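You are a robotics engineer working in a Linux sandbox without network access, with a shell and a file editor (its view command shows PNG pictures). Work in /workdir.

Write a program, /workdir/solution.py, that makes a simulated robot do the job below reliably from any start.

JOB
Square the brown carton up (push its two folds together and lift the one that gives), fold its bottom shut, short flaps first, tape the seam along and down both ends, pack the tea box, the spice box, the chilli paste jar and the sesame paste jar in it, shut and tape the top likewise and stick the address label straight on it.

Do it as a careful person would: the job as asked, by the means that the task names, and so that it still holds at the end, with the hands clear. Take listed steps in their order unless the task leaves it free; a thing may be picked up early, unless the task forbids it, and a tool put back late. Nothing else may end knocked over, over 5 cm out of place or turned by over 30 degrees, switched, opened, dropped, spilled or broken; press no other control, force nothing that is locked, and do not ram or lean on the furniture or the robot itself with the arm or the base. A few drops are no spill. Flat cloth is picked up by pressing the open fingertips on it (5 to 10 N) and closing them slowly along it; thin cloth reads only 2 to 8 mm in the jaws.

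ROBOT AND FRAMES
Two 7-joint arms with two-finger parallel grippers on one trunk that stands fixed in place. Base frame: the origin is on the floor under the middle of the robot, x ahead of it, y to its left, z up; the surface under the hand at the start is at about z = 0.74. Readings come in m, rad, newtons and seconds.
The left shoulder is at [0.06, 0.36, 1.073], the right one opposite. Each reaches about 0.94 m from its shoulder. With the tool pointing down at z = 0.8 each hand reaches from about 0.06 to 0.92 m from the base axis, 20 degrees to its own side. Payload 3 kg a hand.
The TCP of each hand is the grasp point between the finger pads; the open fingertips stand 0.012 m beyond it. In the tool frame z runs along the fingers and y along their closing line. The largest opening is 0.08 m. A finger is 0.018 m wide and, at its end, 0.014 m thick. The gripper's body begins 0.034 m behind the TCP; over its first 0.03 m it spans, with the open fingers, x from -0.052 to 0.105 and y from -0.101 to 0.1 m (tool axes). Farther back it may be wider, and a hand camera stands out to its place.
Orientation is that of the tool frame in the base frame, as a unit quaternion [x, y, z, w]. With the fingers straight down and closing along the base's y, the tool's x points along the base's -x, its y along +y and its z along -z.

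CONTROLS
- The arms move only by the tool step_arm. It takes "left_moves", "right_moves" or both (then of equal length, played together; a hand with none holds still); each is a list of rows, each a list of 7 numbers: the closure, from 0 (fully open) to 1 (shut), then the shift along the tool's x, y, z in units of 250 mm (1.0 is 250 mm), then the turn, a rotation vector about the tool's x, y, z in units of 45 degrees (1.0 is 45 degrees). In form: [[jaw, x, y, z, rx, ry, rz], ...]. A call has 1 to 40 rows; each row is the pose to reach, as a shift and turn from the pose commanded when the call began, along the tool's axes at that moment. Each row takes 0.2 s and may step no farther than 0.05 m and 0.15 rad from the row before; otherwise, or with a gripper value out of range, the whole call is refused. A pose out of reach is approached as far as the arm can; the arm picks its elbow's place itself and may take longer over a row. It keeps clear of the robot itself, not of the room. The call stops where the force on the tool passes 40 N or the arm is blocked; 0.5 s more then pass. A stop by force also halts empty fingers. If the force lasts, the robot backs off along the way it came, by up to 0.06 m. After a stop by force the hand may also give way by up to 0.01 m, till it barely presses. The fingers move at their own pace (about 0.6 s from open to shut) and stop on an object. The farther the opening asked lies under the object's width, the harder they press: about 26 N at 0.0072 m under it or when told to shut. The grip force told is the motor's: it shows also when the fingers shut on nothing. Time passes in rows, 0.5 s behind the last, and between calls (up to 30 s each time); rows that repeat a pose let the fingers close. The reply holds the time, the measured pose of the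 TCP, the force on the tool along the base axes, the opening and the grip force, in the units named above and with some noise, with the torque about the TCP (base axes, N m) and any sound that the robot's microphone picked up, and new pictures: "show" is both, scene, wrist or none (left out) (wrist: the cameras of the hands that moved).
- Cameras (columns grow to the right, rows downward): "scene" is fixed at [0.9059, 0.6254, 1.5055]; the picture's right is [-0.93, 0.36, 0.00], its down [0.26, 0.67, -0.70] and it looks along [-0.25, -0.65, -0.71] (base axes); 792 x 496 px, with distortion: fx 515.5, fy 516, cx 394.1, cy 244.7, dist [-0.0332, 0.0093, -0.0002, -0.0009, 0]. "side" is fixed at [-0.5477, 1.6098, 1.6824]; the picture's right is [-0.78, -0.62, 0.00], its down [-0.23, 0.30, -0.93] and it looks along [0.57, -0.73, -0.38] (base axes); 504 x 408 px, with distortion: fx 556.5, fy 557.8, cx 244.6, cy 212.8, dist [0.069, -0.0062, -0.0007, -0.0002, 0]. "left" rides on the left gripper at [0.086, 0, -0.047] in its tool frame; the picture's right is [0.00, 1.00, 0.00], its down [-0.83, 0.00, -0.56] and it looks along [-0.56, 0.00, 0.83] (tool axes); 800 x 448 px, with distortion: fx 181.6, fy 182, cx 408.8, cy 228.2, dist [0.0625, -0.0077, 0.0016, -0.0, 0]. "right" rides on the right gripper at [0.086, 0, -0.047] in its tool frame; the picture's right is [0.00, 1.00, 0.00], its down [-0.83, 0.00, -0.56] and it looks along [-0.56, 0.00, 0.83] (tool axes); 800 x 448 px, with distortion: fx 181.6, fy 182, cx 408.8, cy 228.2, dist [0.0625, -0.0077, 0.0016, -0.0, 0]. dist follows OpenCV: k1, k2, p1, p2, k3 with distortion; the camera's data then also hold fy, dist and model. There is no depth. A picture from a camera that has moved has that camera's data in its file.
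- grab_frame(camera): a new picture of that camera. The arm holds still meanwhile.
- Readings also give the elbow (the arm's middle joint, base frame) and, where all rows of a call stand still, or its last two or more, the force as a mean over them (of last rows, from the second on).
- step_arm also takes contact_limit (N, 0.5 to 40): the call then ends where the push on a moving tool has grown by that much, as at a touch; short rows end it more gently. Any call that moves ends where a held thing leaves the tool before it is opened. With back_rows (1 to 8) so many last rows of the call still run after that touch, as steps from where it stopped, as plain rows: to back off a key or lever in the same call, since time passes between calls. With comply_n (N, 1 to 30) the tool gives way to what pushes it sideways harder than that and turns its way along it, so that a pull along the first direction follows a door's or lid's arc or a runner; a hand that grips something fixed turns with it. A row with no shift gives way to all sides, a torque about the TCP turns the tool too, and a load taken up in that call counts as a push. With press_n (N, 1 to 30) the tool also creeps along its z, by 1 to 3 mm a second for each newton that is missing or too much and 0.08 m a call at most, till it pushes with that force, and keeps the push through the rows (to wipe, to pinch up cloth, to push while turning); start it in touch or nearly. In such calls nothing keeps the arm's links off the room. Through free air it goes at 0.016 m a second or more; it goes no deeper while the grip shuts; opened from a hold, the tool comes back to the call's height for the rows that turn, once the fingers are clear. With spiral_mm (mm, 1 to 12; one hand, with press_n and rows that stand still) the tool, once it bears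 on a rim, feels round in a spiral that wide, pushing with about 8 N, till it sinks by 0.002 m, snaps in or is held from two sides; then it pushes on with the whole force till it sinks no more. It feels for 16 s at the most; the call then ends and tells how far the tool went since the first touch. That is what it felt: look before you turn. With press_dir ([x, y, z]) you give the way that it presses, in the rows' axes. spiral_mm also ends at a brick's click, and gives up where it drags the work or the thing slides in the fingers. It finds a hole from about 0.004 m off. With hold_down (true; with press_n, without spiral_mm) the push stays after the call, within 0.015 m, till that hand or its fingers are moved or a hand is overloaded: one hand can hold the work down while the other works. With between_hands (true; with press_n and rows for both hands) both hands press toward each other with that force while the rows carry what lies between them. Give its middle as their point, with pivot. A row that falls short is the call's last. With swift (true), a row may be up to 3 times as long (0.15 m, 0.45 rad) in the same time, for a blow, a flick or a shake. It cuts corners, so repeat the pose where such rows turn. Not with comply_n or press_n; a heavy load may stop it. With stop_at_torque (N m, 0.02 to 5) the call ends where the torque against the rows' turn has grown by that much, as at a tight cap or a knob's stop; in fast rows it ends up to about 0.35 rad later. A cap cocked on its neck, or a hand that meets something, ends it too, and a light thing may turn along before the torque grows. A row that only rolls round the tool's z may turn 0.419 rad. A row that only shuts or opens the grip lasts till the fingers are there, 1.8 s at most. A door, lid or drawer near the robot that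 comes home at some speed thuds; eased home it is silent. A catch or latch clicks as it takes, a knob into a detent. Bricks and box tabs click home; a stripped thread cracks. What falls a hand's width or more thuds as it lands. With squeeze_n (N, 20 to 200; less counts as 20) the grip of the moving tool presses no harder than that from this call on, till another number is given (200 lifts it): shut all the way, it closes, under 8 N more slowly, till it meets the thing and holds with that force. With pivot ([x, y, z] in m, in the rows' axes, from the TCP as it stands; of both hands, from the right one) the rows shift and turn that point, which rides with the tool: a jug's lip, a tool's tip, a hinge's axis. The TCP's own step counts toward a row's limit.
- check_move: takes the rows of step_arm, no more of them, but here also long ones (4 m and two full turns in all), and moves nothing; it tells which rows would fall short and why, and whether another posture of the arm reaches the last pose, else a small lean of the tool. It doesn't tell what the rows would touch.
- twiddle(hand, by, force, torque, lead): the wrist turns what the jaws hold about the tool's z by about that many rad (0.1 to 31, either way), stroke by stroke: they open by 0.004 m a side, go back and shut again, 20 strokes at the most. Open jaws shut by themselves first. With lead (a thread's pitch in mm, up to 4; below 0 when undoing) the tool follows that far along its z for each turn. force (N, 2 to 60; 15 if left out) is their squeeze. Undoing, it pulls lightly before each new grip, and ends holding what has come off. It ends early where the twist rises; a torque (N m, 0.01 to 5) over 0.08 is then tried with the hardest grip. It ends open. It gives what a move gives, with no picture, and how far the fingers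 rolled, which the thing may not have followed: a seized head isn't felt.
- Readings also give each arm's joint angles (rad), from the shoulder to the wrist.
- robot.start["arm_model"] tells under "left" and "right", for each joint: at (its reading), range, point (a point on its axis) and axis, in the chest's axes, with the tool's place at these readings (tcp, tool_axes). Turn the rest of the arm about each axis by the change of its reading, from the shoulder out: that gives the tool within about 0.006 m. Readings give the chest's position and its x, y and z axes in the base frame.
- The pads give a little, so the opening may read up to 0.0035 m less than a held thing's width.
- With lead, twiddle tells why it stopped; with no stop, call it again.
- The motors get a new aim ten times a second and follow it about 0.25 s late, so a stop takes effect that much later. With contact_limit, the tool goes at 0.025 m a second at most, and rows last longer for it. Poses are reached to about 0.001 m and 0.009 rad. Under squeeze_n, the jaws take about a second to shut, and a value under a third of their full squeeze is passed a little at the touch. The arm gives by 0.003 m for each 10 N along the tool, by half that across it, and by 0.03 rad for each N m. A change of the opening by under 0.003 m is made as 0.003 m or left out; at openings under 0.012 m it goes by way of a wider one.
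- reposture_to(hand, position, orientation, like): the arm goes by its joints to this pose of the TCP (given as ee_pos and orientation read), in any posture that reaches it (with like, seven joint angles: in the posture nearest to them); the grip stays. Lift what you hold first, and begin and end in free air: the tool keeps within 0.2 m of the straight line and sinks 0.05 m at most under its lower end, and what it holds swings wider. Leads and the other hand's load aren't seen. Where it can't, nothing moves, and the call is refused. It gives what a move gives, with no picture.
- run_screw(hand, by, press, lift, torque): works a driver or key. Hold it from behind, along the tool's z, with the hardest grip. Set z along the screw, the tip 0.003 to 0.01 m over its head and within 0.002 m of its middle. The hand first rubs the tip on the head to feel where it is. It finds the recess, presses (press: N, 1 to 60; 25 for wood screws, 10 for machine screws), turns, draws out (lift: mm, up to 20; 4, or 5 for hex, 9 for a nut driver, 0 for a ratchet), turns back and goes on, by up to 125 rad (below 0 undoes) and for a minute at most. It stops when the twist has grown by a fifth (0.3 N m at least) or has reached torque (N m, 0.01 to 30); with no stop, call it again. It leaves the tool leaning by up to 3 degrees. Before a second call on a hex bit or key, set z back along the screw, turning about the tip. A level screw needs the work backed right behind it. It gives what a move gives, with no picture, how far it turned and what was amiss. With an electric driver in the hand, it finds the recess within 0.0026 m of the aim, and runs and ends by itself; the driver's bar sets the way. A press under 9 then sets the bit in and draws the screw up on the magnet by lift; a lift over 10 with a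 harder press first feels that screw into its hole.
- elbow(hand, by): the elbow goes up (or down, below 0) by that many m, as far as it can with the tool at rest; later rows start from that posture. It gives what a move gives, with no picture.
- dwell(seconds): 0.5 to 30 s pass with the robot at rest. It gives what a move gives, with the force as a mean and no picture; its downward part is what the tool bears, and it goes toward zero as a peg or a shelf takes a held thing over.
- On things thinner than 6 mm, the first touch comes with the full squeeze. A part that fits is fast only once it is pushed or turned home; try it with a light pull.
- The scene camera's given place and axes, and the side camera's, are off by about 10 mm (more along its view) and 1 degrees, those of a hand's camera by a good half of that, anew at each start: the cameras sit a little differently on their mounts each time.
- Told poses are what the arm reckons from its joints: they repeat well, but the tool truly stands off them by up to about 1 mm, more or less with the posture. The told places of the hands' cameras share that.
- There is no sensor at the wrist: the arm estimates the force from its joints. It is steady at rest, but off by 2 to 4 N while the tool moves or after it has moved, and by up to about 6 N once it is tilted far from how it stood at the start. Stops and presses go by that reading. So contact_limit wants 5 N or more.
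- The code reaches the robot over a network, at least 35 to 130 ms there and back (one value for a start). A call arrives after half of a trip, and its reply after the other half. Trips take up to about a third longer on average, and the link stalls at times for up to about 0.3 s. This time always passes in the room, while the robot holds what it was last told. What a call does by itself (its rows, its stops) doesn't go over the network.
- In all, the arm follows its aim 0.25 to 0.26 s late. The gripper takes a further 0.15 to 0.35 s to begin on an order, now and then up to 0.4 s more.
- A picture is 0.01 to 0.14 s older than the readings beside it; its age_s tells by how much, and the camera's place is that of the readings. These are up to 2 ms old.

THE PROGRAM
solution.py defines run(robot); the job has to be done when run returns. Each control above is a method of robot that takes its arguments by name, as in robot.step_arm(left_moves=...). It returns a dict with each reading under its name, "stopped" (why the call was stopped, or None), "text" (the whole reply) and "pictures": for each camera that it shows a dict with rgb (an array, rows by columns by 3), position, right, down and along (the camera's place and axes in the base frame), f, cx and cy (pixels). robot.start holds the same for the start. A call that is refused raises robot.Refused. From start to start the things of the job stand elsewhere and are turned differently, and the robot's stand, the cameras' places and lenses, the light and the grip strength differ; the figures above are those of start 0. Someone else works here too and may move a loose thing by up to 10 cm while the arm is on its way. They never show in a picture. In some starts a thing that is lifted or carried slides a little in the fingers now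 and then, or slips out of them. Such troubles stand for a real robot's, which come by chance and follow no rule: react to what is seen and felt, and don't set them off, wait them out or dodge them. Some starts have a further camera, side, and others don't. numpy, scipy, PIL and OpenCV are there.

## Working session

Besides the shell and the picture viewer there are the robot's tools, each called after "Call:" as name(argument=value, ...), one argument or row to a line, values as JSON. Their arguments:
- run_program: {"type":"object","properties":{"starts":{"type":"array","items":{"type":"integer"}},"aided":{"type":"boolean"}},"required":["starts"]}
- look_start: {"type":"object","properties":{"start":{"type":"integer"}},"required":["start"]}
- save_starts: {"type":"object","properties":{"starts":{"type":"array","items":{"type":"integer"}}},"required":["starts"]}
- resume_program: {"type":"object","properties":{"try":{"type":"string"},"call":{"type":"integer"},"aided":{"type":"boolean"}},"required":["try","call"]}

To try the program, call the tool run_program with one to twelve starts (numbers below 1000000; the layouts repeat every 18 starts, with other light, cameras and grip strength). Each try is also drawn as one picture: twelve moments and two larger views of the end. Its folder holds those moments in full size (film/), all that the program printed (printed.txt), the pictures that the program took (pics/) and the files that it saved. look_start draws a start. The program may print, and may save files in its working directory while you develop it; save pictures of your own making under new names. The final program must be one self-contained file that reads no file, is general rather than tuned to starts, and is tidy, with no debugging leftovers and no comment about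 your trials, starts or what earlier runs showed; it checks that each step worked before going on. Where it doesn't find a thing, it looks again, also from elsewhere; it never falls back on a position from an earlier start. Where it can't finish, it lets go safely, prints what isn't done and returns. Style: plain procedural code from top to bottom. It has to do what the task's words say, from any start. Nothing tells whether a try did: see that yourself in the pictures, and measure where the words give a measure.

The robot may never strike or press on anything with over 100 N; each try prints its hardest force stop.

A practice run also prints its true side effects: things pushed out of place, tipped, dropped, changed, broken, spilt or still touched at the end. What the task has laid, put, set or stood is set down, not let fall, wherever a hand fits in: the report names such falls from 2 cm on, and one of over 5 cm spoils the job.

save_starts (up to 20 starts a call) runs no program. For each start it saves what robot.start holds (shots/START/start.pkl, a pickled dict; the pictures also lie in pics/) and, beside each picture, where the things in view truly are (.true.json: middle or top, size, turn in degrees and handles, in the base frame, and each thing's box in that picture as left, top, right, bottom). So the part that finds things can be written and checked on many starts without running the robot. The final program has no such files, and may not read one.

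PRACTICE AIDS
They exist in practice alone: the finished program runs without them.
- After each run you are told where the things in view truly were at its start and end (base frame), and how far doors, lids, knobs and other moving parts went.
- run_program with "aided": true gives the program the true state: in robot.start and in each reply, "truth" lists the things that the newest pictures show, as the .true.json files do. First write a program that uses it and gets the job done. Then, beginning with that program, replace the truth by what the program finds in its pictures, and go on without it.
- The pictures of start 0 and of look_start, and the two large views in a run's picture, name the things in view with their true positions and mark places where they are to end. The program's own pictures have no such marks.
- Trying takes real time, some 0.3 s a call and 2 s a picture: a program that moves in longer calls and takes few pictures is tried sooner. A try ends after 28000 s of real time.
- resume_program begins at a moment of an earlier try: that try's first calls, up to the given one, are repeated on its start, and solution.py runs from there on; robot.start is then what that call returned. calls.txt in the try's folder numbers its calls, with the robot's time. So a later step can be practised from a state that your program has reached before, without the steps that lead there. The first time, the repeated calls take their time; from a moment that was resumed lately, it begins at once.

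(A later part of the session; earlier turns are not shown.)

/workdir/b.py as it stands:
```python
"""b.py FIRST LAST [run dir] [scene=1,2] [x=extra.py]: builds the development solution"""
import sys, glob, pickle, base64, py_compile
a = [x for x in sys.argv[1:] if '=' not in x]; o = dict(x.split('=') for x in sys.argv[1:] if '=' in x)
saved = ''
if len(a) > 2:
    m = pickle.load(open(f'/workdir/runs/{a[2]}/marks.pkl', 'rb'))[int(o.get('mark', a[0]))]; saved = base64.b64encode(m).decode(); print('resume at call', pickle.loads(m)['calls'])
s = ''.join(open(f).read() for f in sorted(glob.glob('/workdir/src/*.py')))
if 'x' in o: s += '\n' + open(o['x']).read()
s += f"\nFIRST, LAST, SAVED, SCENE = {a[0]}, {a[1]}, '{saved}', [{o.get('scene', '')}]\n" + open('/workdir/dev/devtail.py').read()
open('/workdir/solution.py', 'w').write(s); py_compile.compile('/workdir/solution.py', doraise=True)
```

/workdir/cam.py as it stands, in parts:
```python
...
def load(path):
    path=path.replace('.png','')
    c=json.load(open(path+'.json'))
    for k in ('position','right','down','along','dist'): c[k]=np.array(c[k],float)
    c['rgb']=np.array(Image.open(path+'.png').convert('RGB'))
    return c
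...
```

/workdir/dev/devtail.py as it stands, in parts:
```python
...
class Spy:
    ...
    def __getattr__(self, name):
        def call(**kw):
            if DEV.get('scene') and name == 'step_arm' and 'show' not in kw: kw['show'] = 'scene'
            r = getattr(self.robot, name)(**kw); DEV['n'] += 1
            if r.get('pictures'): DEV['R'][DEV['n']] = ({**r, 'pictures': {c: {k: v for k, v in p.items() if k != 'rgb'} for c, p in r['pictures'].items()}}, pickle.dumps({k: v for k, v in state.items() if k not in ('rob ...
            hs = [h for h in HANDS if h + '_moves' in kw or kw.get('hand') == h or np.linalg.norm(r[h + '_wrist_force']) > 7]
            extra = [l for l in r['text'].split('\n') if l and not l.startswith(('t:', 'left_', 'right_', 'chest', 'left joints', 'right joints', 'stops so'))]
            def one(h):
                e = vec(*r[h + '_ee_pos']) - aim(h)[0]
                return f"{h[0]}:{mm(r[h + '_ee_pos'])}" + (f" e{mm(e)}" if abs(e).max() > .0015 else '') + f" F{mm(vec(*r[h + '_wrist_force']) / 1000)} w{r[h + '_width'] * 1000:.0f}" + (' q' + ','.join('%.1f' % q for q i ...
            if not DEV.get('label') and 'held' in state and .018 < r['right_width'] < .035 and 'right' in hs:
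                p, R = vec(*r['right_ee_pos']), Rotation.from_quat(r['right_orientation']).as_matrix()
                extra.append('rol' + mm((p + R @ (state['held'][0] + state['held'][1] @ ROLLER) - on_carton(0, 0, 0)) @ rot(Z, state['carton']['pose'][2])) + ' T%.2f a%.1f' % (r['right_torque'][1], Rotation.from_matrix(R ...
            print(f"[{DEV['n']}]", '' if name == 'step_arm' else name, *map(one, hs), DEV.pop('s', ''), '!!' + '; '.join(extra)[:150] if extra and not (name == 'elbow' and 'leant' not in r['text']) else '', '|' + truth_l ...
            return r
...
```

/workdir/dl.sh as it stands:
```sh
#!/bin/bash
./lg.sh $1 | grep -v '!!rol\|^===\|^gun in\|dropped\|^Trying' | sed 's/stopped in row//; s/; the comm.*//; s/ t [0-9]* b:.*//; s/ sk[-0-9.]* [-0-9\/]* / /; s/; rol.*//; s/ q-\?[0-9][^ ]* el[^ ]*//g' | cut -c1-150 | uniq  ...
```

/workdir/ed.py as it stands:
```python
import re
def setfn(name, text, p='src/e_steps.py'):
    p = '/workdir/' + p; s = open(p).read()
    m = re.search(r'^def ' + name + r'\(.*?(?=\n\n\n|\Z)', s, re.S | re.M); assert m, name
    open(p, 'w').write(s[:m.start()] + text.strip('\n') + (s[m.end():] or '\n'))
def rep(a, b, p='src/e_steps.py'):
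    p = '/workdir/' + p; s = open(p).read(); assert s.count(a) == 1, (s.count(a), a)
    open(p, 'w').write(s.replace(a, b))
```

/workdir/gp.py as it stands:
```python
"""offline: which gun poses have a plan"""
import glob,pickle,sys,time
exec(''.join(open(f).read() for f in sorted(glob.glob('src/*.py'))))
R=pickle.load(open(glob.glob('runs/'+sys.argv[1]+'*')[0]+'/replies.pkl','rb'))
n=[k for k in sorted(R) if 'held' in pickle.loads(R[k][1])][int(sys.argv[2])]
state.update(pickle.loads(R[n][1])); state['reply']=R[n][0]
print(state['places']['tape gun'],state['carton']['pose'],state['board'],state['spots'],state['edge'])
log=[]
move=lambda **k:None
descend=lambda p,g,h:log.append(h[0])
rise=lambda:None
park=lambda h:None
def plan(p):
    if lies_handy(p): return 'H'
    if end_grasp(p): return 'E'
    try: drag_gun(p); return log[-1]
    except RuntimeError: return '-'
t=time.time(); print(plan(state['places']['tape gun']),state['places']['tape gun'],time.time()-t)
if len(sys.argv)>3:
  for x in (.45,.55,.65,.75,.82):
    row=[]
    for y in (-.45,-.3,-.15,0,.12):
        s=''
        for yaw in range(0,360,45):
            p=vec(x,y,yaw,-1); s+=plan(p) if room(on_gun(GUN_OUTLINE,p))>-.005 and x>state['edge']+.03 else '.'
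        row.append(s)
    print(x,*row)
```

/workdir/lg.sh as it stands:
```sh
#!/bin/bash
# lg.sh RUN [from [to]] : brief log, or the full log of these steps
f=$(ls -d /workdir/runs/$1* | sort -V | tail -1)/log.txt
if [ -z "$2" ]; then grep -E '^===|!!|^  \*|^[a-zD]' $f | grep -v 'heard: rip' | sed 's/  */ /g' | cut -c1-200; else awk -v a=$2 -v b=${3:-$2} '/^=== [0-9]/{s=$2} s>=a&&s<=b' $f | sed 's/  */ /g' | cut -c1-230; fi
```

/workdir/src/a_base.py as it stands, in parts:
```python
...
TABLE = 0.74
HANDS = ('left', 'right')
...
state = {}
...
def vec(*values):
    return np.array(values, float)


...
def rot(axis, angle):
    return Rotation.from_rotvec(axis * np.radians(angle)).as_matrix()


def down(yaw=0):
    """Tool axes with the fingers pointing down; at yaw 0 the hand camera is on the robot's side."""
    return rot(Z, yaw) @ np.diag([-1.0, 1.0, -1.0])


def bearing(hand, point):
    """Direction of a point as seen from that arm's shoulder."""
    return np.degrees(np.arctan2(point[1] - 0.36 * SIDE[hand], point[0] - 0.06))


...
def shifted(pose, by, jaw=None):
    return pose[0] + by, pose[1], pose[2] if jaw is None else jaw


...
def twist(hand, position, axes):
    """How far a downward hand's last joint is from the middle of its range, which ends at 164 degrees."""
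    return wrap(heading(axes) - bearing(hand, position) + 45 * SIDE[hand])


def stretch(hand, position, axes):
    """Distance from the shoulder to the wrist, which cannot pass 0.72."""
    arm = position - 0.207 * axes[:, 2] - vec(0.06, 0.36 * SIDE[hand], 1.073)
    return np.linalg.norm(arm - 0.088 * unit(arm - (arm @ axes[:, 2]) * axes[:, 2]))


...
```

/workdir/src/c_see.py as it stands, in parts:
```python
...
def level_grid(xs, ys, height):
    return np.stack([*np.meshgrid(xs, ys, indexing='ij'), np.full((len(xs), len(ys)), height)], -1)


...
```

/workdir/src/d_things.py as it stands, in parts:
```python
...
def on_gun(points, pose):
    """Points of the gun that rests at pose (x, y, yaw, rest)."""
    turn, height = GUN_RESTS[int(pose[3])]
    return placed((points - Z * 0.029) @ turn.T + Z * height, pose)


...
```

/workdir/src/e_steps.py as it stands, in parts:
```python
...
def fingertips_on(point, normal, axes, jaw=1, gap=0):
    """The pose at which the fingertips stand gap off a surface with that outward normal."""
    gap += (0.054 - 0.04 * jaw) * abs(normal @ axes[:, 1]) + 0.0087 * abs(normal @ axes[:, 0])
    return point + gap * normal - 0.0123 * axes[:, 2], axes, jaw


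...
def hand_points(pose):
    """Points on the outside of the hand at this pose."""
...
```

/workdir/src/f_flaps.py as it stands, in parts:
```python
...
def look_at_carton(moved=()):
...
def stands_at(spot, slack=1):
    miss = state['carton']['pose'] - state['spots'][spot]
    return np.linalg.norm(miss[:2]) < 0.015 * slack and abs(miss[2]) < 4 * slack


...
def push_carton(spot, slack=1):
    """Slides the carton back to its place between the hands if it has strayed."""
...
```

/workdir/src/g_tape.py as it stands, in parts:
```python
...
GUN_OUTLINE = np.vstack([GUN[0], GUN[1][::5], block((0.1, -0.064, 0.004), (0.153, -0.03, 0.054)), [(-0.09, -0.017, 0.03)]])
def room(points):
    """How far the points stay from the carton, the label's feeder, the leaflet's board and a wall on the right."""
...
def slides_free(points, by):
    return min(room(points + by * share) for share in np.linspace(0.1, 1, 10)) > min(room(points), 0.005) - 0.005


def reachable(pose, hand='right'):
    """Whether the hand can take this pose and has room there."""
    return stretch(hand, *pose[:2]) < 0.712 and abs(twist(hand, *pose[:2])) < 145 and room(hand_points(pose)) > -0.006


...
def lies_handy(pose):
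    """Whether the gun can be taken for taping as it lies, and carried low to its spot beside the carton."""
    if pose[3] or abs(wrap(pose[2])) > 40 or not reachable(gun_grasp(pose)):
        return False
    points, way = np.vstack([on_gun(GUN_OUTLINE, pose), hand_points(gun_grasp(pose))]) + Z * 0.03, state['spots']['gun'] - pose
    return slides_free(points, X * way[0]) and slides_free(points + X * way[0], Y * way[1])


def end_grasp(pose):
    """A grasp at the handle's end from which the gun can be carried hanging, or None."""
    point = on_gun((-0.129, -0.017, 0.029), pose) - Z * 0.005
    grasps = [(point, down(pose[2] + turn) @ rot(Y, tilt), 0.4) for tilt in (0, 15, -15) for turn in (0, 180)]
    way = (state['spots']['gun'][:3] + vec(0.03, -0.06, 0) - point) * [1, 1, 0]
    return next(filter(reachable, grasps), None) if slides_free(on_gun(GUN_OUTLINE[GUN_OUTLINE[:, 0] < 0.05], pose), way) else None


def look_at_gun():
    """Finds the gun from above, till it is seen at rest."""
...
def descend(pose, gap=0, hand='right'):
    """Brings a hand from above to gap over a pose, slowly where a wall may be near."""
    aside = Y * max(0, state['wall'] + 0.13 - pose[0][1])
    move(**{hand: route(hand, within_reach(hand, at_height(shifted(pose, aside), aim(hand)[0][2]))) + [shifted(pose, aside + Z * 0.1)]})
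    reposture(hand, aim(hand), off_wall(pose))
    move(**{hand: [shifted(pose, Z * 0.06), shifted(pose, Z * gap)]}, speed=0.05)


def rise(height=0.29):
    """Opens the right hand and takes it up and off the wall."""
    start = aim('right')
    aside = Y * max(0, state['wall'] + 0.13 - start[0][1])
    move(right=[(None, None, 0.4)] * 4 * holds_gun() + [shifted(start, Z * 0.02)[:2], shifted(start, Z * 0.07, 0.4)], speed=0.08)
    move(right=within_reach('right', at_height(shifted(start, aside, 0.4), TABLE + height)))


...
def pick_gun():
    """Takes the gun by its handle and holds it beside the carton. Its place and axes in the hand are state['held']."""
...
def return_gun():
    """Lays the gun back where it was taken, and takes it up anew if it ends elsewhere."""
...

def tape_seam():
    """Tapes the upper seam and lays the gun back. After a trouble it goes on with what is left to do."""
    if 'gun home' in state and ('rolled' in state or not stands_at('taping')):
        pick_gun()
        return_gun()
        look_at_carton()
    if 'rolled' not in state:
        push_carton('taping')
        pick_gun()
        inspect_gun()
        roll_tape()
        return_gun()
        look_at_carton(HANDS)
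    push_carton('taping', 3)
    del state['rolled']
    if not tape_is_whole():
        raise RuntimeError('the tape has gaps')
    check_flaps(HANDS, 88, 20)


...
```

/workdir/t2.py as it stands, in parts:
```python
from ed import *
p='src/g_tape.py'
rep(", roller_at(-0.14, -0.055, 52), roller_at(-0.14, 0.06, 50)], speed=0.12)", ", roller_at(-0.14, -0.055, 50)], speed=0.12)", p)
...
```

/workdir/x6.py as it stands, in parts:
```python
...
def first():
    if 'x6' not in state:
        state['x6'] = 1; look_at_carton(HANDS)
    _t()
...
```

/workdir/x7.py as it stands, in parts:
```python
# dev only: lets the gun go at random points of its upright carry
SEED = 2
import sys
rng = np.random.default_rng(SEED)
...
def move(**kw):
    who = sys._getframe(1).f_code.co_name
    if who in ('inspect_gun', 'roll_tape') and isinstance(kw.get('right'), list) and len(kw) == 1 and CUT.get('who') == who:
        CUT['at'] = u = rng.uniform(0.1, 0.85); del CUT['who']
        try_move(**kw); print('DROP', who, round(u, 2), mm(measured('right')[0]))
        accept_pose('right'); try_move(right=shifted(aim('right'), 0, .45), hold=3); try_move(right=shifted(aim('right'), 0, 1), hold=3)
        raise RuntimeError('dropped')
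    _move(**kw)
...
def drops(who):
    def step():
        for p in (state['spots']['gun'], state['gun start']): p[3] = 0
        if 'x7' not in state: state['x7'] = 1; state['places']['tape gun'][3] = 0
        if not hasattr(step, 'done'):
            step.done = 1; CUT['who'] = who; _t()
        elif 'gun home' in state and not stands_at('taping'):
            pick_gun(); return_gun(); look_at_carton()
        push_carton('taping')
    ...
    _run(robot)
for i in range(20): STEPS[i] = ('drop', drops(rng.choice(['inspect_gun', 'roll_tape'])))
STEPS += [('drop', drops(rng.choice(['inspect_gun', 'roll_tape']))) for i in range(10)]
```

```bash
cd /workdir && ./dl.sh 083
```

```text
 * gun 696,-438 5.3 0.0 (178) true 697,-439,769 y5 t0 
DROP inspect_gun 0.57 703,-128,971
 * carton True 603,36 y-0.4 (90 1) true 600,36,911 y0
 * gun None () true 697,-439,769 y5 t0 
 * gun 884,90 -71.6 1.0 (132 111 104) true 697,-439,769 y5 t0 
 * gun 884,93 -69.1 1.0 (151 129 108) true 887,93,767 y-72 t176 
failed drag_gun:1476 < pick_gun:1592 < tape_seam:1767 < step:1994 RuntimeError: the tape gun lies out of reach
 * carton True 602,36 y-0.6 (88 0) true 600,36,911 y0
 * gun 882,94 -68.5 1.0 (149 129 110) true 887,93,767 y-72 t176 
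failed drag_gun:1476 < pick_gun:1592 < tape_seam:1767 < step:1994 RuntimeError: the tape gun lies out of reach
 * carton True 602,36 y-0.6 (88 0) true 600,36,911 y0
 * gun 882,94 -68.8 1.0 (149 126 109) true 887,93,767 y-72 t176 
failed drag_gun:1476 < pick_gun:1592 < tape_seam:1767 < step:1994 RuntimeError: the tape gun lies out of reach
 * carton True 602,36 y-0.7 (91 0) true 600,36,911 y0
 * gun 881,94 -68.9 1.0 (154 127 109) true 887,93,767 y-72 t176 
failed drag_gun:1476 < pick_gun:1592 < tape_seam:1767 < step:1994 RuntimeError: the tape gun lies out of reach
 * carton True 602,36 y-0.5 (88 -0) true 600,36,911 y0
 * gun 881,94 -68.8 1.0 (149 123 107) true 887,93,767 y-72 t176 
failed drag_gun:1476 < pick_gun:1592 < tape_seam:1767 < step:1994 RuntimeError: the tape gun lies out of reach
 * carton True 602,36 y-0.5 (89 0) true 600,36,911 y0
 * gun 882,93 -69.0 1.0 (148 124 107) true 887,93,767 y-72 t176 
failed drag_gun:1476 < pick_gun:1592 < tape_seam:1767 < step:1994 RuntimeError: the tape gun lies out of reach
 * carton True 603,36 y-0.5 (90 0) true 600,36,911 y0
 * gun 884,93 -69.3 1.0 (149 128 110) true 887,93,767 y-72 t176 
failed drag_gun:1476 < pick_gun:1592 < tape_seam:1767 < step:1994 RuntimeError: the tape gun lies out of reach
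 * carton True 602,36 y-0.5 (88 0) true 600,36,911 y0
 * gun 882,94 -68.6 1.0 (147 130 111) true 887,93,767 y-72 t176 
failed drag_gun:1476 < pick_gun:1592 < tape_seam:1767 < step:1994 RuntimeError: the tape gun lies out of reach
 * carton True 602,37 y-0.5 (88 -0) true 600,36,911 y0
 * gun 883,93 -68.4 1.0 (147 129 110) true 887,93,767 y-72 t176 
failed drag_gun:1476 < pick_gun:1592 < tape_seam:1767 < step:1994 RuntimeError: the tape gun lies out of reach
 * carton True 602,36 y-0.6 (90 0) true 600,36,911 y0
```

```bash
cd /workdir && cat > /tmp/p.py <<'E'
import sys; sys.path.insert(0,'/workdir')
from ed import *
G='src/g_tape.py'
setfn('drag_gun','''def drag_holds(pose):
    """The ways in which a hand can drag the lying gun: with shut fingers on its top or, reaching out, by its handle."""
    holds = []
    for hand in HANDS[::-1]:
        outward = rot(Z, bearing(hand, pose)) @ -Y
        holds += [(0, hand, fingertips_on(on_gun((0.03, -0.01, 0.029), pose) + Z * 0.021, Z, lean @ down(yaw)))
                  for lean in (np.eye(3), rot(X, -8), rot(X, 8), rot(outward, 10)) for yaw in (0, -45, 45, -90, 90)]
        holds += [(lean, hand, (on_gun((x, -0.017, 0.029), pose) + Z * 0.005, rot(outward, lean) @ down(pose[2] + turn), 0.2))
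                  for lean in (10, 20, 30, 45) for x in (-0.06, -0.13) for turn in (0, 180)]
    return [(hand, hold) for _, hand, hold in sorted(holds, key=lambda entry: entry[0])
            if reachable(hold, hand) and hand_points(hold)[:, 2].min() > TABLE]


def drag_gun(pose):
    """Slides a gun that lies awkwardly the shortest way to where it can be taken, or else as near to its spot as can be."""
    outline, holds = on_gun(GUN_OUTLINE, pose), drag_holds(pose)

    def cost(by):
        takeable = all(lies_handy(end) or end_grasp(end) for end in (pose + vec(*by, 0) * share for share in (1, 0.7)))
        return np.linalg.norm(by) if takeable else 1 + np.linalg.norm((pose - state['spots']['gun'])[:2] + by[:2])

    shifts = [by for by in level_grid(*[np.linspace(-0.36, 0.36, 25)] * 2, 0).reshape(-1, 3)
              if pose[0] + by[0] > state['edge'] + 0.05 and np.linalg.norm(by) > 0.02 and slides_free(outline, by)]
    for by in sorted(shifts, key=cost):
        for hand, hold in holds:
            if all(reachable(shifted(hold, by * share), hand) for share in np.linspace(1, 0.2, 5)):
                park(HANDS[hand == 'left'])
                descend(hold, 0.02 * (hold[2] == 1), hand)
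                move(**{hand: [shifted(hold, 0, 1)] * 5 + [shifted(hold, by, 1)] * 2 + [shifted(hold, by)] * 4}, speed=0.04, squeeze_n=20)
                state['places']['tape gun'] = pose + vec(*by, 0)
                return rise() if hand == 'right' else park(hand)
    raise RuntimeError('the tape gun lies out of reach')
''',G)
rep("for tilt in (0, 15, -15) for turn in (0, 180)]","for tilt in (0, 15, -15, 30, -30) for turn in (0, 180)]",G)
E
python3 /tmp/p.py; sed -i 's/p=vec(x,y,yaw,-1)/p=vec(x,y,yaw,1)/; s/for x in (.45,.55,.65,.75,.82)/for x in (.8,.88,.95)/; s/for y in (-.45,-.3,-.15,0,.12)/for y in (-.15,0,.12,.25)/' gp.py; time python3 gp.py 083 7 all
```

```text
[  0.88165999   0.09371647 -68.46544278   1.        ] [ 0.60242684  0.036013   -0.56480924] 1.0050548697549537 {'crosswise': array([0.629     , 0.05959466, 0.        ]), 'lengthwise': array([  0.629     ,   0.05959466, -10.        ]), 'taping': array([ 0.6 ,  0.03, -1.75]), 'gun': array([ 0.63, -0.18,  0.  ,  0.  ])} 0.49200000000000027
l [  0.88165999  -0.08628353 -68.46544278   1.        ] 0.7536835670471191
0.8 rEEErrr. .-r..r-- l.ll.lll llllllll
0.88 .Err.... .-r-..l. .lll..l. .lll..l.
0.95 ........ ........ ........ ........
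real	0m19.783s
user	0m19.835s
sys	0m0.068s
```

```bash
cd /workdir && python3 b.py 8 17 072_start32 x=x7.py
```

```text
resume at call 89
```

Call:
resume_program(
  try="072_start32",
  call=89,
  aided=true,
)

```text
start 32: the program ran to its end; ended at 460 s after 88 calls; force stops 0; side effects: order on the floor; picture: runs/084_start32/film.png
truly, at the start (base frame, m): brown carton middle [0.658, -0.034, 0.742], turned -74.0 degrees; tea box middle [0.574, 0.186, 0.777], turned 140.0 degrees; brown carton inside top [0.615, -0.046, 0.818], turned -74.0 degrees; spice box middle [0.683, 0.289, 0.775], turned 163.0 degrees; chilli paste jar middle [0.664, 0.209, 0.777], turned -85.0 degrees; sesame paste jar middle [0.853, 0.311, 0.773], turned -172.0 degrees; address label middle [0.926, -0.34, 0.815], turned -88.0 degrees; brown carton back bottom flap middle [0.612, -0.202, 0.751], turned to 0.0 degrees (shut 90.0, open 0.0); brown carton back wall middle [0.698, -0.179, 0.751], turned to 178.0 degrees (shut 90.0, open 0.0); brown carton front bottom flap middle [0.572, -0.058, 0.742], turned to 0.0 degrees (shut 90.0, open 0.0); brown carton left bottom flap middle [0.568, -0.028, 0.748], turned to 0.0 degrees (shut 90.0, open 0.0); brown carton left wall middle [0.649, -0.005, 0.748], turned to 2.0 degrees (shut 90.0, open 0.0); brown carton back top flap middle [0.783, -0.155, 0.751], turned to 0.0 degrees (shut 90.0, open 0.0); red tape gun middle [0.697, -0.439, 0.769], turned 5.0 degrees; brown carton front top flap middle [0.743, -0.01, 0.742], turned to 0.0 degrees (shut 90.0, open 0.0); brown carton left top flap middle [0.731, 0.018, 0.748], turned to 0.0 degrees (shut 90.0, open 0.0)
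truly, at the end (base frame, m): brown carton middle [0.369, -0.036, 0.109], turned 92.0 degrees; tea box middle [0.571, 0.601, 0.777], turned 90.0 degrees; spice box middle [0.571, 0.704, 0.775], turned -90.0 degrees; chilli paste jar middle [0.672, 0.6, 0.777], turned 179.0 degrees; sesame paste jar middle [0.671, 0.706, 0.773], turned 101.0 degrees; address label middle [0.926, -0.34, 0.815], turned -88.0 degrees; red tape gun middle [0.696, -0.439, 0.769], turned 5.0 degrees
truly, parts that move: brown carton back bottom flap turns from 90 (shut) to 0 (open) degrees: 0 at the start, 0 to 90.3 on the way, 51.5 at the end; brown carton back wall turns from 90 (shut) to 0 (open) degrees: 178 at the start, 90.1 to 178 on the way, 90.1 at the end; brown carton front bottom flap turns from 90 (shut) to 0 (open) degrees: 0 at the start, 0 to 52.5 on the way, 51.5 at the end; brown carton left bottom flap turns from 90 (shut) to 0 (open) degrees: 0 at the start, 0 to 90 on the way, 87.1 at the end; brown carton left wall turns from 90 (shut) to 0 (open) degrees: 2 at the start, 2 to 89.9 on the way, 89.9 at the end; brown carton back top flap turns from 90 (shut) to 0 (open) degrees: 0 at the start, -0.2 to 0.4 on the way, 0.4 at the end; brown carton front top flap turns from 90 (shut) to 0 (open) degrees: 0 at the start, 0 to 1.6 on the way, 1.2 at the end; brown carton left top flap turns from 90 (shut) to 0 (open) degrees: 0 at the start, 0 to 0 on the way, 0 at the end
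```

```bash
cd /workdir && cat > dl.sh <<'E'
#!/bin/bash
./lg.sh $1 | grep -v '!!rol\|^===\|^gun in\|dropped\|^Trying' | sed 's/stopped in row//; s/; the comm.*//; s/ t [0-9]* b:.*//; s/ sk[-0-9.]* [-0-9\/]* / /; s/; rol.*//; s/ q-\?[0-9][^ ]* el[^ ]*//g' | awk '{k=$0; sub(/.*true/,"",k)} /true/&&!/None|False/{if(last[$2]==k)next; last[$2]=k} /^failed/{if(++f>2)exit} {print}' | cut -c1-150 | head -${2:-60}
E
./dl.sh 084
```

```text
 * gun 696,-438 5.3 0.0 (177) true 697,-439,769 y5 t0 
DROP inspect_gun 0.57 703,-128,972
 * carton True 582,76 y11.0 (90 1) true 579,76,911 y11
 * gun None (0) true 881,124,767 y-69 t175 
 * gun 877,118 -65.7 1.0 (139 116) true 881,124,767 y-69 t175 
 * gun 879,125 -66.5 1.0 (152 128 109) true 881,125,767 y-69 t176 
[115] l:877,184,796 e6,-3,22 F2,-0,0 w64 !!the left forearm leant on something, up to 43 N; hardest press of base, trunk or arm so far: 42 N;  10 (lef
failed move:136 < move:1998 < descend:1526 < drag_gun:1487 RuntimeError:  10 (left hand): the arm was blocked (forearm on something outside); the
[116] l:878,184,1058 e1,1,-2 F-2,0,-1 w73 !!the left forearm leant on something, up to 7 N; hardest press of base, trunk or arm so far: 42 N 
[117] r:550,-300,1060 F-1,-1,-2 w80 !!hardest press of base, trunk or arm so far: 42 N 
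[118] reposture_to l:550,360,1100 e-327,176,40 F0,-0,1 w73 !!hardest press of base, trunk or arm so far: 42 N 
[119] reposture_to r:550,-360,1100 e-0,-60,40 F0,-2,-2 w80 !!hardest press of base, trunk or arm so far: 42 N 
[120] l:562,226,1116 F-0,1,1 w80 r:561,-73,1116 F-1,-1,-2 w80 !!hardest press of base, trunk or arm so far: 42 N |C582,-3,866 y10 t90 I569,73,911 w88 
 * carton True 571,73 y10.4 (91 0) true 569,73,911 y10
[121] r:700,54,1029 F-1,-2,-1 w80 !!hardest press of base, trunk or arm so far: 42 N |C582,-3,866 y10 t90 I569,73,911 w88 b:52/50/89/89 t:./0/0/-0
 * gun 885,131 -68.3 1.0 (152 131 109) true 891,131,767 y-72 t176 
[122] r:700,54,990 F-0,-2,-3 w80 !!hardest press of base, trunk or arm so far: 42 N 
[123] r:550,-300,1060 F0,0,-2 w80 !!hardest press of base, trunk or arm so far: 42 N 
[124] l:879,193,875 F2,2,2 w64 !!hardest press of base, trunk or arm so far: 42 N 
[125] reposture_to l:879,193,874 F2,-0,2 w64 !!hardest press of base, trunk or arm so far: 42 N 
[126] l:879,193,774 F0,1,1 w64 !!hardest press of base, trunk or arm so far: 42 N 
[127] l:777,-62,776 e0,1,2 F0,3,4 w26 Sl703 !!heard: thud; hardest press of base, trunk or arm so far: 42 N 
[128] l:759,-107,774 F0,-0,1 w64 !!hardest press of base, trunk or arm so far: 42 N 
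[129] l:759,-107,990 F0,1,2 w64 !!hardest press of base, trunk or arm so far: 42 N 
[130] l:550,301,1060 F1,0,0 w80 !!hardest press of base, trunk or arm so far: 42 N 
[131] r:696,-170,1030 F-0,-1,-1 w80 !!hardest press of base, trunk or arm so far: 42 N |C369,-36,109 y92 t90 I322,38,109
 * gun 771,-168 -66.2 1.0 (155) true 773,-169,767 y-68 t176 
[132] r:735,-43,864 F-0,-2,-0 w48 !!hardest press of base, trunk or arm so far: 42 N 
[133] reposture_to r:734,-43,864 F0,-1,-3 w48 !!hardest press of base, trunk or arm so far: 42 N 
[134] r:735,-44,764 F-0,-1,-2 w48 !!hardest press of base, trunk or arm so far: 42 N 
[135] r:735,-44,764 F-0,-1,-2 w22 !!hardest press of base, trunk or arm so far: 42 N
[136] r:734,-44,1064 F-0,-1,-6 w22 !!hardest press of base, trunk or arm so far: 42 N
[137] r:661,-238,1060 F-0,-2,-6 w22 !!hardest press of base, trunk or arm so far: 42 N
[138] r:661,-197,1050 F1,-0,-5 w22 !!hardest press of base, trunk or arm so far: 42 N
[139] r:501,-198,778 F-1,-1,-4 w22 !!hardest press of base, trunk or arm so far: 42 N
[140] r:500,-197,848 F0,-2,-2 w48 !!hardest press of base, trunk or arm so far: 42 N 
[141] r:502,-196,1029 F-2,-1,-1 w48 !!hardest press of base, trunk or arm so far: 42 N 
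[142] r:555,-196,910 F-1,-1,-1 w80 !!hardest press of base, trunk or arm so far: 42 N |C369,-36,109 y92 t90 I322,38,109
 * gun 637,-183 0.0 0.0 (171) true 637,-183,769 y0 t0 
[143] r:595,-200,869 F0,-0,-2 w52 !!hardest press of base, trunk or arm so far: 42 N 
[144] reposture_to r:595,-200,868 F-0,-1,-1 w48 !!hardest press of base, trunk or arm so far: 42 N 
[145] r:595,-199,769 F1,-1,-2 w48 !!hardest press of base, trunk or arm so far: 42 N 
[146] r:595,-200,769 F1,-1,-1 w22 !!hardest press of base, trunk or arm so far: 42 N
[147] r:597,-197,849 F0,-1,-6 w22 !!hardest press of base, trunk or arm so far: 42 N
[148] r:597,-197,864 F0,-0,-7 w22 !!hardest press of base, trunk or arm so far: 42 N
[149] reposture_to r:597,-196,864 F-1,-1,-6 w22 !!hardest press of base, trunk or arm so far: 42 N
[150] r:598,-459,849 F1,-1,-6 w22 !!hardest press of base, trunk or arm so far: 42 N
[151] r:655,-460,781 F1,-0,-5 w22 !!hardest press of base, trunk or arm so far: 42 N
[152] r:656,-460,770 F-0,-1,-4 w22 !!hardest press of base, trunk or arm so far: 42 N
[153] r:656,-459,840 F1,-2,-2 w48 !!hardest press of base, trunk or arm so far: 42 N 
[154] r:656,-439,910 F1,-0,-1 w48 !!hardest press of base, trunk or arm so far: 42 N 
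[155] r:623,-438,910 F-0,-1,-2 w80 !!hardest press of base, trunk or arm so far: 42 N |C369,-36,109 y92 t90 I322,38,109
 * gun 695,-438 5.5 0.0 (180) true 696,-439,769 y5 t0 
[156] r:623,-439,1030 F0,-1,-1 w80 !!hardest press of base, trunk or arm so far: 42 N 
[157] l:551,223,1116 F-2,1,0 w80 r:550,-77,1117 F1,-2,-1 w80 !!hardest press of base, trunk or arm so far: 42 N |C369,-36,109 y92 t90
 * carton False 571,73 y10.4 (13 -0) true 322,38,109 y92 t C369,-36,109 y92 t90
[158] l:501,223,1166 F-0,-1,-0 w80 r:501,-77,1167 F0,-1,-1 w80 !!hardest press of base, trunk or arm so far: 42 N |C369,-36,109 y92 t90
 * carton False 571,73 y10.4 (10 0) true 322,38,109 y92 t C369,-36,109 y92 t90
[159] l:451,224,1216 F1,1,1 w80 r:452,-77,1216 F-1,-2,-2 w80 !!hardest press of base, trunk or arm so far: 42 N |C369,-36,109 y92 t90
 * carton False 571,73 y10.4 (12 -0) true 322,38,109 y92 t C369,-36,109 y92 t90
```

```bash
cd /workdir && cat > /tmp/p.py <<'E'
import sys; sys.path.insert(0,'/workdir')
from ed import *
G='src/g_tape.py'
setfn('reachable','''def reachable(pose, hand='right'):
    """Whether the hand can take this pose, with room for itself, the wrist and the forearm."""
    if stretch(hand, *pose[:2]) > 0.712 or abs(twist(hand, *pose[:2])) > 145:
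        return False
    wrist = pose[0] - 0.207 * pose[1][:, 2]
    arm = wrist + level_grid(np.linspace(-0.2, 0.04, 7), (-0.08, 0, 0.08), -0.07).reshape(-1, 3) @ rot(Z, bearing(hand, wrist)).T
    return min(room(hand_points(pose)), room(arm)) > -0.006
''',G)
E
python3 /tmp/p.py; sed -i "s/'right joints', 'stops so'))/'right joints', 'stops so', 'hardest press'))/" dev/devtail.py; sed -i 's/for x in (.8,.88,.95)/for x in (.55,.65,.72,.8,.88)/; s/for y in (-.15,0,.12,.25)/for y in (-.45,-.3,-.15,0,.12,.25)/' gp.py;  python3 gp.py 083 7 all; python3 - <<'E'
import pickle,glob
exec(''.join(open(f).read() for f in sorted(glob.glob('src/*.py'))))
for d in sorted(glob.glob('runs/072_*')):
    state.update(pickle.loads(pickle.load(open(d+'/marks.pkl','rb'))[1])); state['carton']=dict(pose=state['spots']['taping'],middle=.126)
    p=state['places']['tape gun']; p[3]=0; state['spots']['gun'][3]=0; print(d[-2:],lies_handy(p),end='; ')
E
```

```text
[  0.88165999   0.09371647 -68.46544278   1.        ] [ 0.60242684  0.036013   -0.56480924] 1.0050548697549537 {'crosswise': array([0.629     , 0.05959466, 0.        ]), 'lengthwise': array([  0.629     ,   0.05959466, -10.        ]), 'taping': array([ 0.6 ,  0.03, -1.75]), 'gun': array([ 0.63, -0.18,  0.  ,  0.  ])} 0.49200000000000027
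l [ 7.61659985e-01  6.37164746e-02 -6.84654428e+01  1.00000000e+00] 0.8350536823272705
0.55 Er..E..E EEEEEEEE E..EEr.r ........ ........ ll.lll.l
0.65 Er..E..E EEEEEEEE r..EEr.. ........ ........ ll.ll..l
0.72 Er..E..E EEEEEEEE rE.EEEr. ........ -....... ll.ll.ll
0.8 ....r..E ..Er.rE. rEEErrr. .-r..--- l.l-.lll llllllll
0.88 ........ ........ .Err.... .-r-..l. .---..l. .lll..l.
24 True; 25 True; 26 True; 27 True; 28 True; 29 True; 30 True; 31 True; 32 True; 33 True; 34 True; 35 True; 
```

```bash
cd /workdir && sed -i 's/(-0.08, 0, 0.08), -0.07)/(-0.07, 0, 0.07), -0.07)/' src/g_tape.py; python3 b.py 8 17 072_start32 x=x7.py
```

```text
resume at call 89
```

Call:
resume_program(
  try="072_start32",
  call=89,
  aided=true,
)

```text
start 32: the program ran to its end; ended at 342 s after 42 calls; force stops 0; side effects: none; picture: runs/085_start32/film.png
truly, at the start (base frame, m): brown carton middle [0.658, -0.034, 0.742], turned -74.0 degrees; tea box middle [0.574, 0.186, 0.777], turned 140.0 degrees; brown carton inside top [0.615, -0.046, 0.818], turned -74.0 degrees; spice box middle [0.683, 0.289, 0.775], turned 163.0 degrees; chilli paste jar middle [0.664, 0.209, 0.777], turned -85.0 degrees; sesame paste jar middle [0.853, 0.311, 0.773], turned -172.0 degrees; address label middle [0.926, -0.34, 0.815], turned -88.0 degrees; brown carton back bottom flap middle [0.612, -0.202, 0.751], turned to 0.0 degrees (shut 90.0, open 0.0); brown carton back wall middle [0.698, -0.179, 0.751], turned to 178.0 degrees (shut 90.0, open 0.0); brown carton front bottom flap middle [0.572, -0.058, 0.742], turned to 0.0 degrees (shut 90.0, open 0.0); brown carton left bottom flap middle [0.568, -0.028, 0.748], turned to 0.0 degrees (shut 90.0, open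 0.0); brown carton left wall middle [0.649, -0.005, 0.748], turned to 2.0 degrees (shut 90.0, open 0.0); brown carton back top flap middle [0.783, -0.155, 0.751], turned to 0.0 degrees (shut 90.0, open 0.0); red tape gun middle [0.697, -0.439, 0.769], turned 5.0 degrees; brown carton front top flap middle [0.743, -0.01, 0.742], turned to 0.0 degrees (shut 90.0, open 0.0); brown carton left top flap middle [0.731, 0.018, 0.748], turned to 0.0 degrees (shut 90.0, open 0.0)
truly, at the end (base frame, m): brown carton middle [0.659, 0.082, 0.866], turned 47.0 degrees; brown carton inside top [0.603, 0.135, 0.911], turned 47.0 degrees; address label middle [0.926, -0.34, 0.815], turned -88.0 degrees; brown carton back bottom flap middle [0.572, 0.173, 0.943], turned to 48.2 degrees (shut 90.0, open 0.0); brown carton right bottom flap middle [0.651, 0.188, 0.914], turned to 88.7 degrees (shut 90.0, open 0.0); brown carton back wall middle [0.551, 0.192, 0.866], turned to 92.6 degrees (shut 90.0, open 0.0); brown carton right wall middle [0.678, 0.215, 0.866], turned to 87.4 degrees (shut 90.0, open 0.0); brown carton front bottom flap middle [0.637, 0.103, 0.94], turned to 52.3 degrees (shut 90.0, open 0.0); brown carton left bottom flap middle [0.559, 0.086, 0.914], turned to 88.8 degrees (shut 90.0, open 0.0); brown carton back top flap middle [0.551, 0.192, 0.778], turned to 0.1 degrees (shut 90.0, open 0.0); brown carton right top flap middle [0.678, 0.215, 0.782], turned to -0.0 degrees (shut 90.0, open 0.0); brown carton left wall middle [0.532, 0.059, 0.866], turned to 87.4 degrees (shut 90.0, open 0.0); brown carton left top flap middle [0.532, 0.059, 0.782], turned to 0.0 degrees (shut 90.0, open 0.0); brown carton front top flap middle [0.658, 0.083, 0.778], turned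 to 0.9 degrees (shut 90.0, open 0.0)
truly, parts that move: brown carton back bottom flap turns from 90 (shut) to 0 (open) degrees: 0 at the start, 0 to 48.3 on the way, 48.2 at the end; brown carton back wall turns from 90 (shut) to 0 (open) degrees: 178 at the start, 92.4 to 178 on the way, 92.6 at the end; brown carton front bottom flap turns from 90 (shut) to 0 (open) degrees: 0 at the start, 0 to 52.5 on the way, 52.3 at the end; brown carton left bottom flap turns from 90 (shut) to 0 (open) degrees: 0 at the start, 0 to 88.8 on the way, 88.8 at the end; brown carton left wall turns from 90 (shut) to 0 (open) degrees: 2 at the start, 2 to 87.6 on the way, 87.4 at the end; brown carton back top flap turns from 90 (shut) to 0 (open) degrees: 0 at the start, -0.2 to 0.1 on the way, 0.1 at the end; brown carton front top flap turns from 90 (shut) to 0 (open) degrees: 0 at the start, 0 to 1.6 on the way, 0.9 at the end; brown carton left top flap turns from 90 (shut) to 0 (open) degrees: 0 at the start, 0 to 0 on the way, 0 at the end
```

```bash
cd /workdir && ./dl.sh 085 50
```

```text
 * gun 696,-439 5.3 0.0 (178) true 697,-439,769 y5 t0 
DROP inspect_gun 0.57 703,-128,971
 * carton True 606,136 y46.4 (95 1) true 603,135,911 y47
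 * gun 919,35 -72.3 1.0 (128 121 113) true 927,37,767 y-77 t174 
 * gun 922,38 -73.3 1.0 (149 128 109) true 928,38,767 y-77 t175 
failed drag_gun:1495 < pick_gun:1611 < step:2015 < go:2086 RuntimeError: the tape gun lies out of reach
 * gun 928,42 -73.6 1.0 (145 123 111) true 933,41,767 y-77 t175 
failed drag_gun:1495 < pick_gun:1611 < step:2015 < go:2086 RuntimeError: the tape gun lies out of reach
 * gun 929,41 -73.6 1.0 (148 123 109) true 936,42,767 y-77 t174 
```

```bash
cd /workdir && cat > /tmp/p.py <<'E'
import sys; sys.path.insert(0,'/workdir')
from ed import *
G='src/g_tape.py'
rep('''def tape_seam():''','''def retrieve_gun():
    """Lays a dropped gun back. If it lies beyond the carton's place, the carton is put right first."""
    if on_gun(GUN_OUTLINE, look_at_gun())[:, 0].min() > state['spots']['taping'][0] + 0.12:
        look_at_carton()
        push_carton('taping')
    pick_gun()
    return_gun()
    look_at_carton()


def tape_seam():''',G)
rep('''not stands_at('taping')):
        pick_gun()
        return_gun()
        look_at_carton()
''','''not stands_at('taping')):
        retrieve_gun()
''',G)
rep("pick_gun(); return_gun(); look_at_carton()","retrieve_gun()",'x7.py')
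rep("for i in range(20):","for i in range(8,20):",'x7.py')
rep("u = rng.uniform(0.1, 0.85)","u = np.random.default_rng().uniform(0.1, 0.85)",'x7.py')
E
python3 /tmp/p.py; sed -i 's/^SEED = 2/SEED = None/' x7.py; python3 b.py 0 12 x=x7.py
```

```text
(no output)
```

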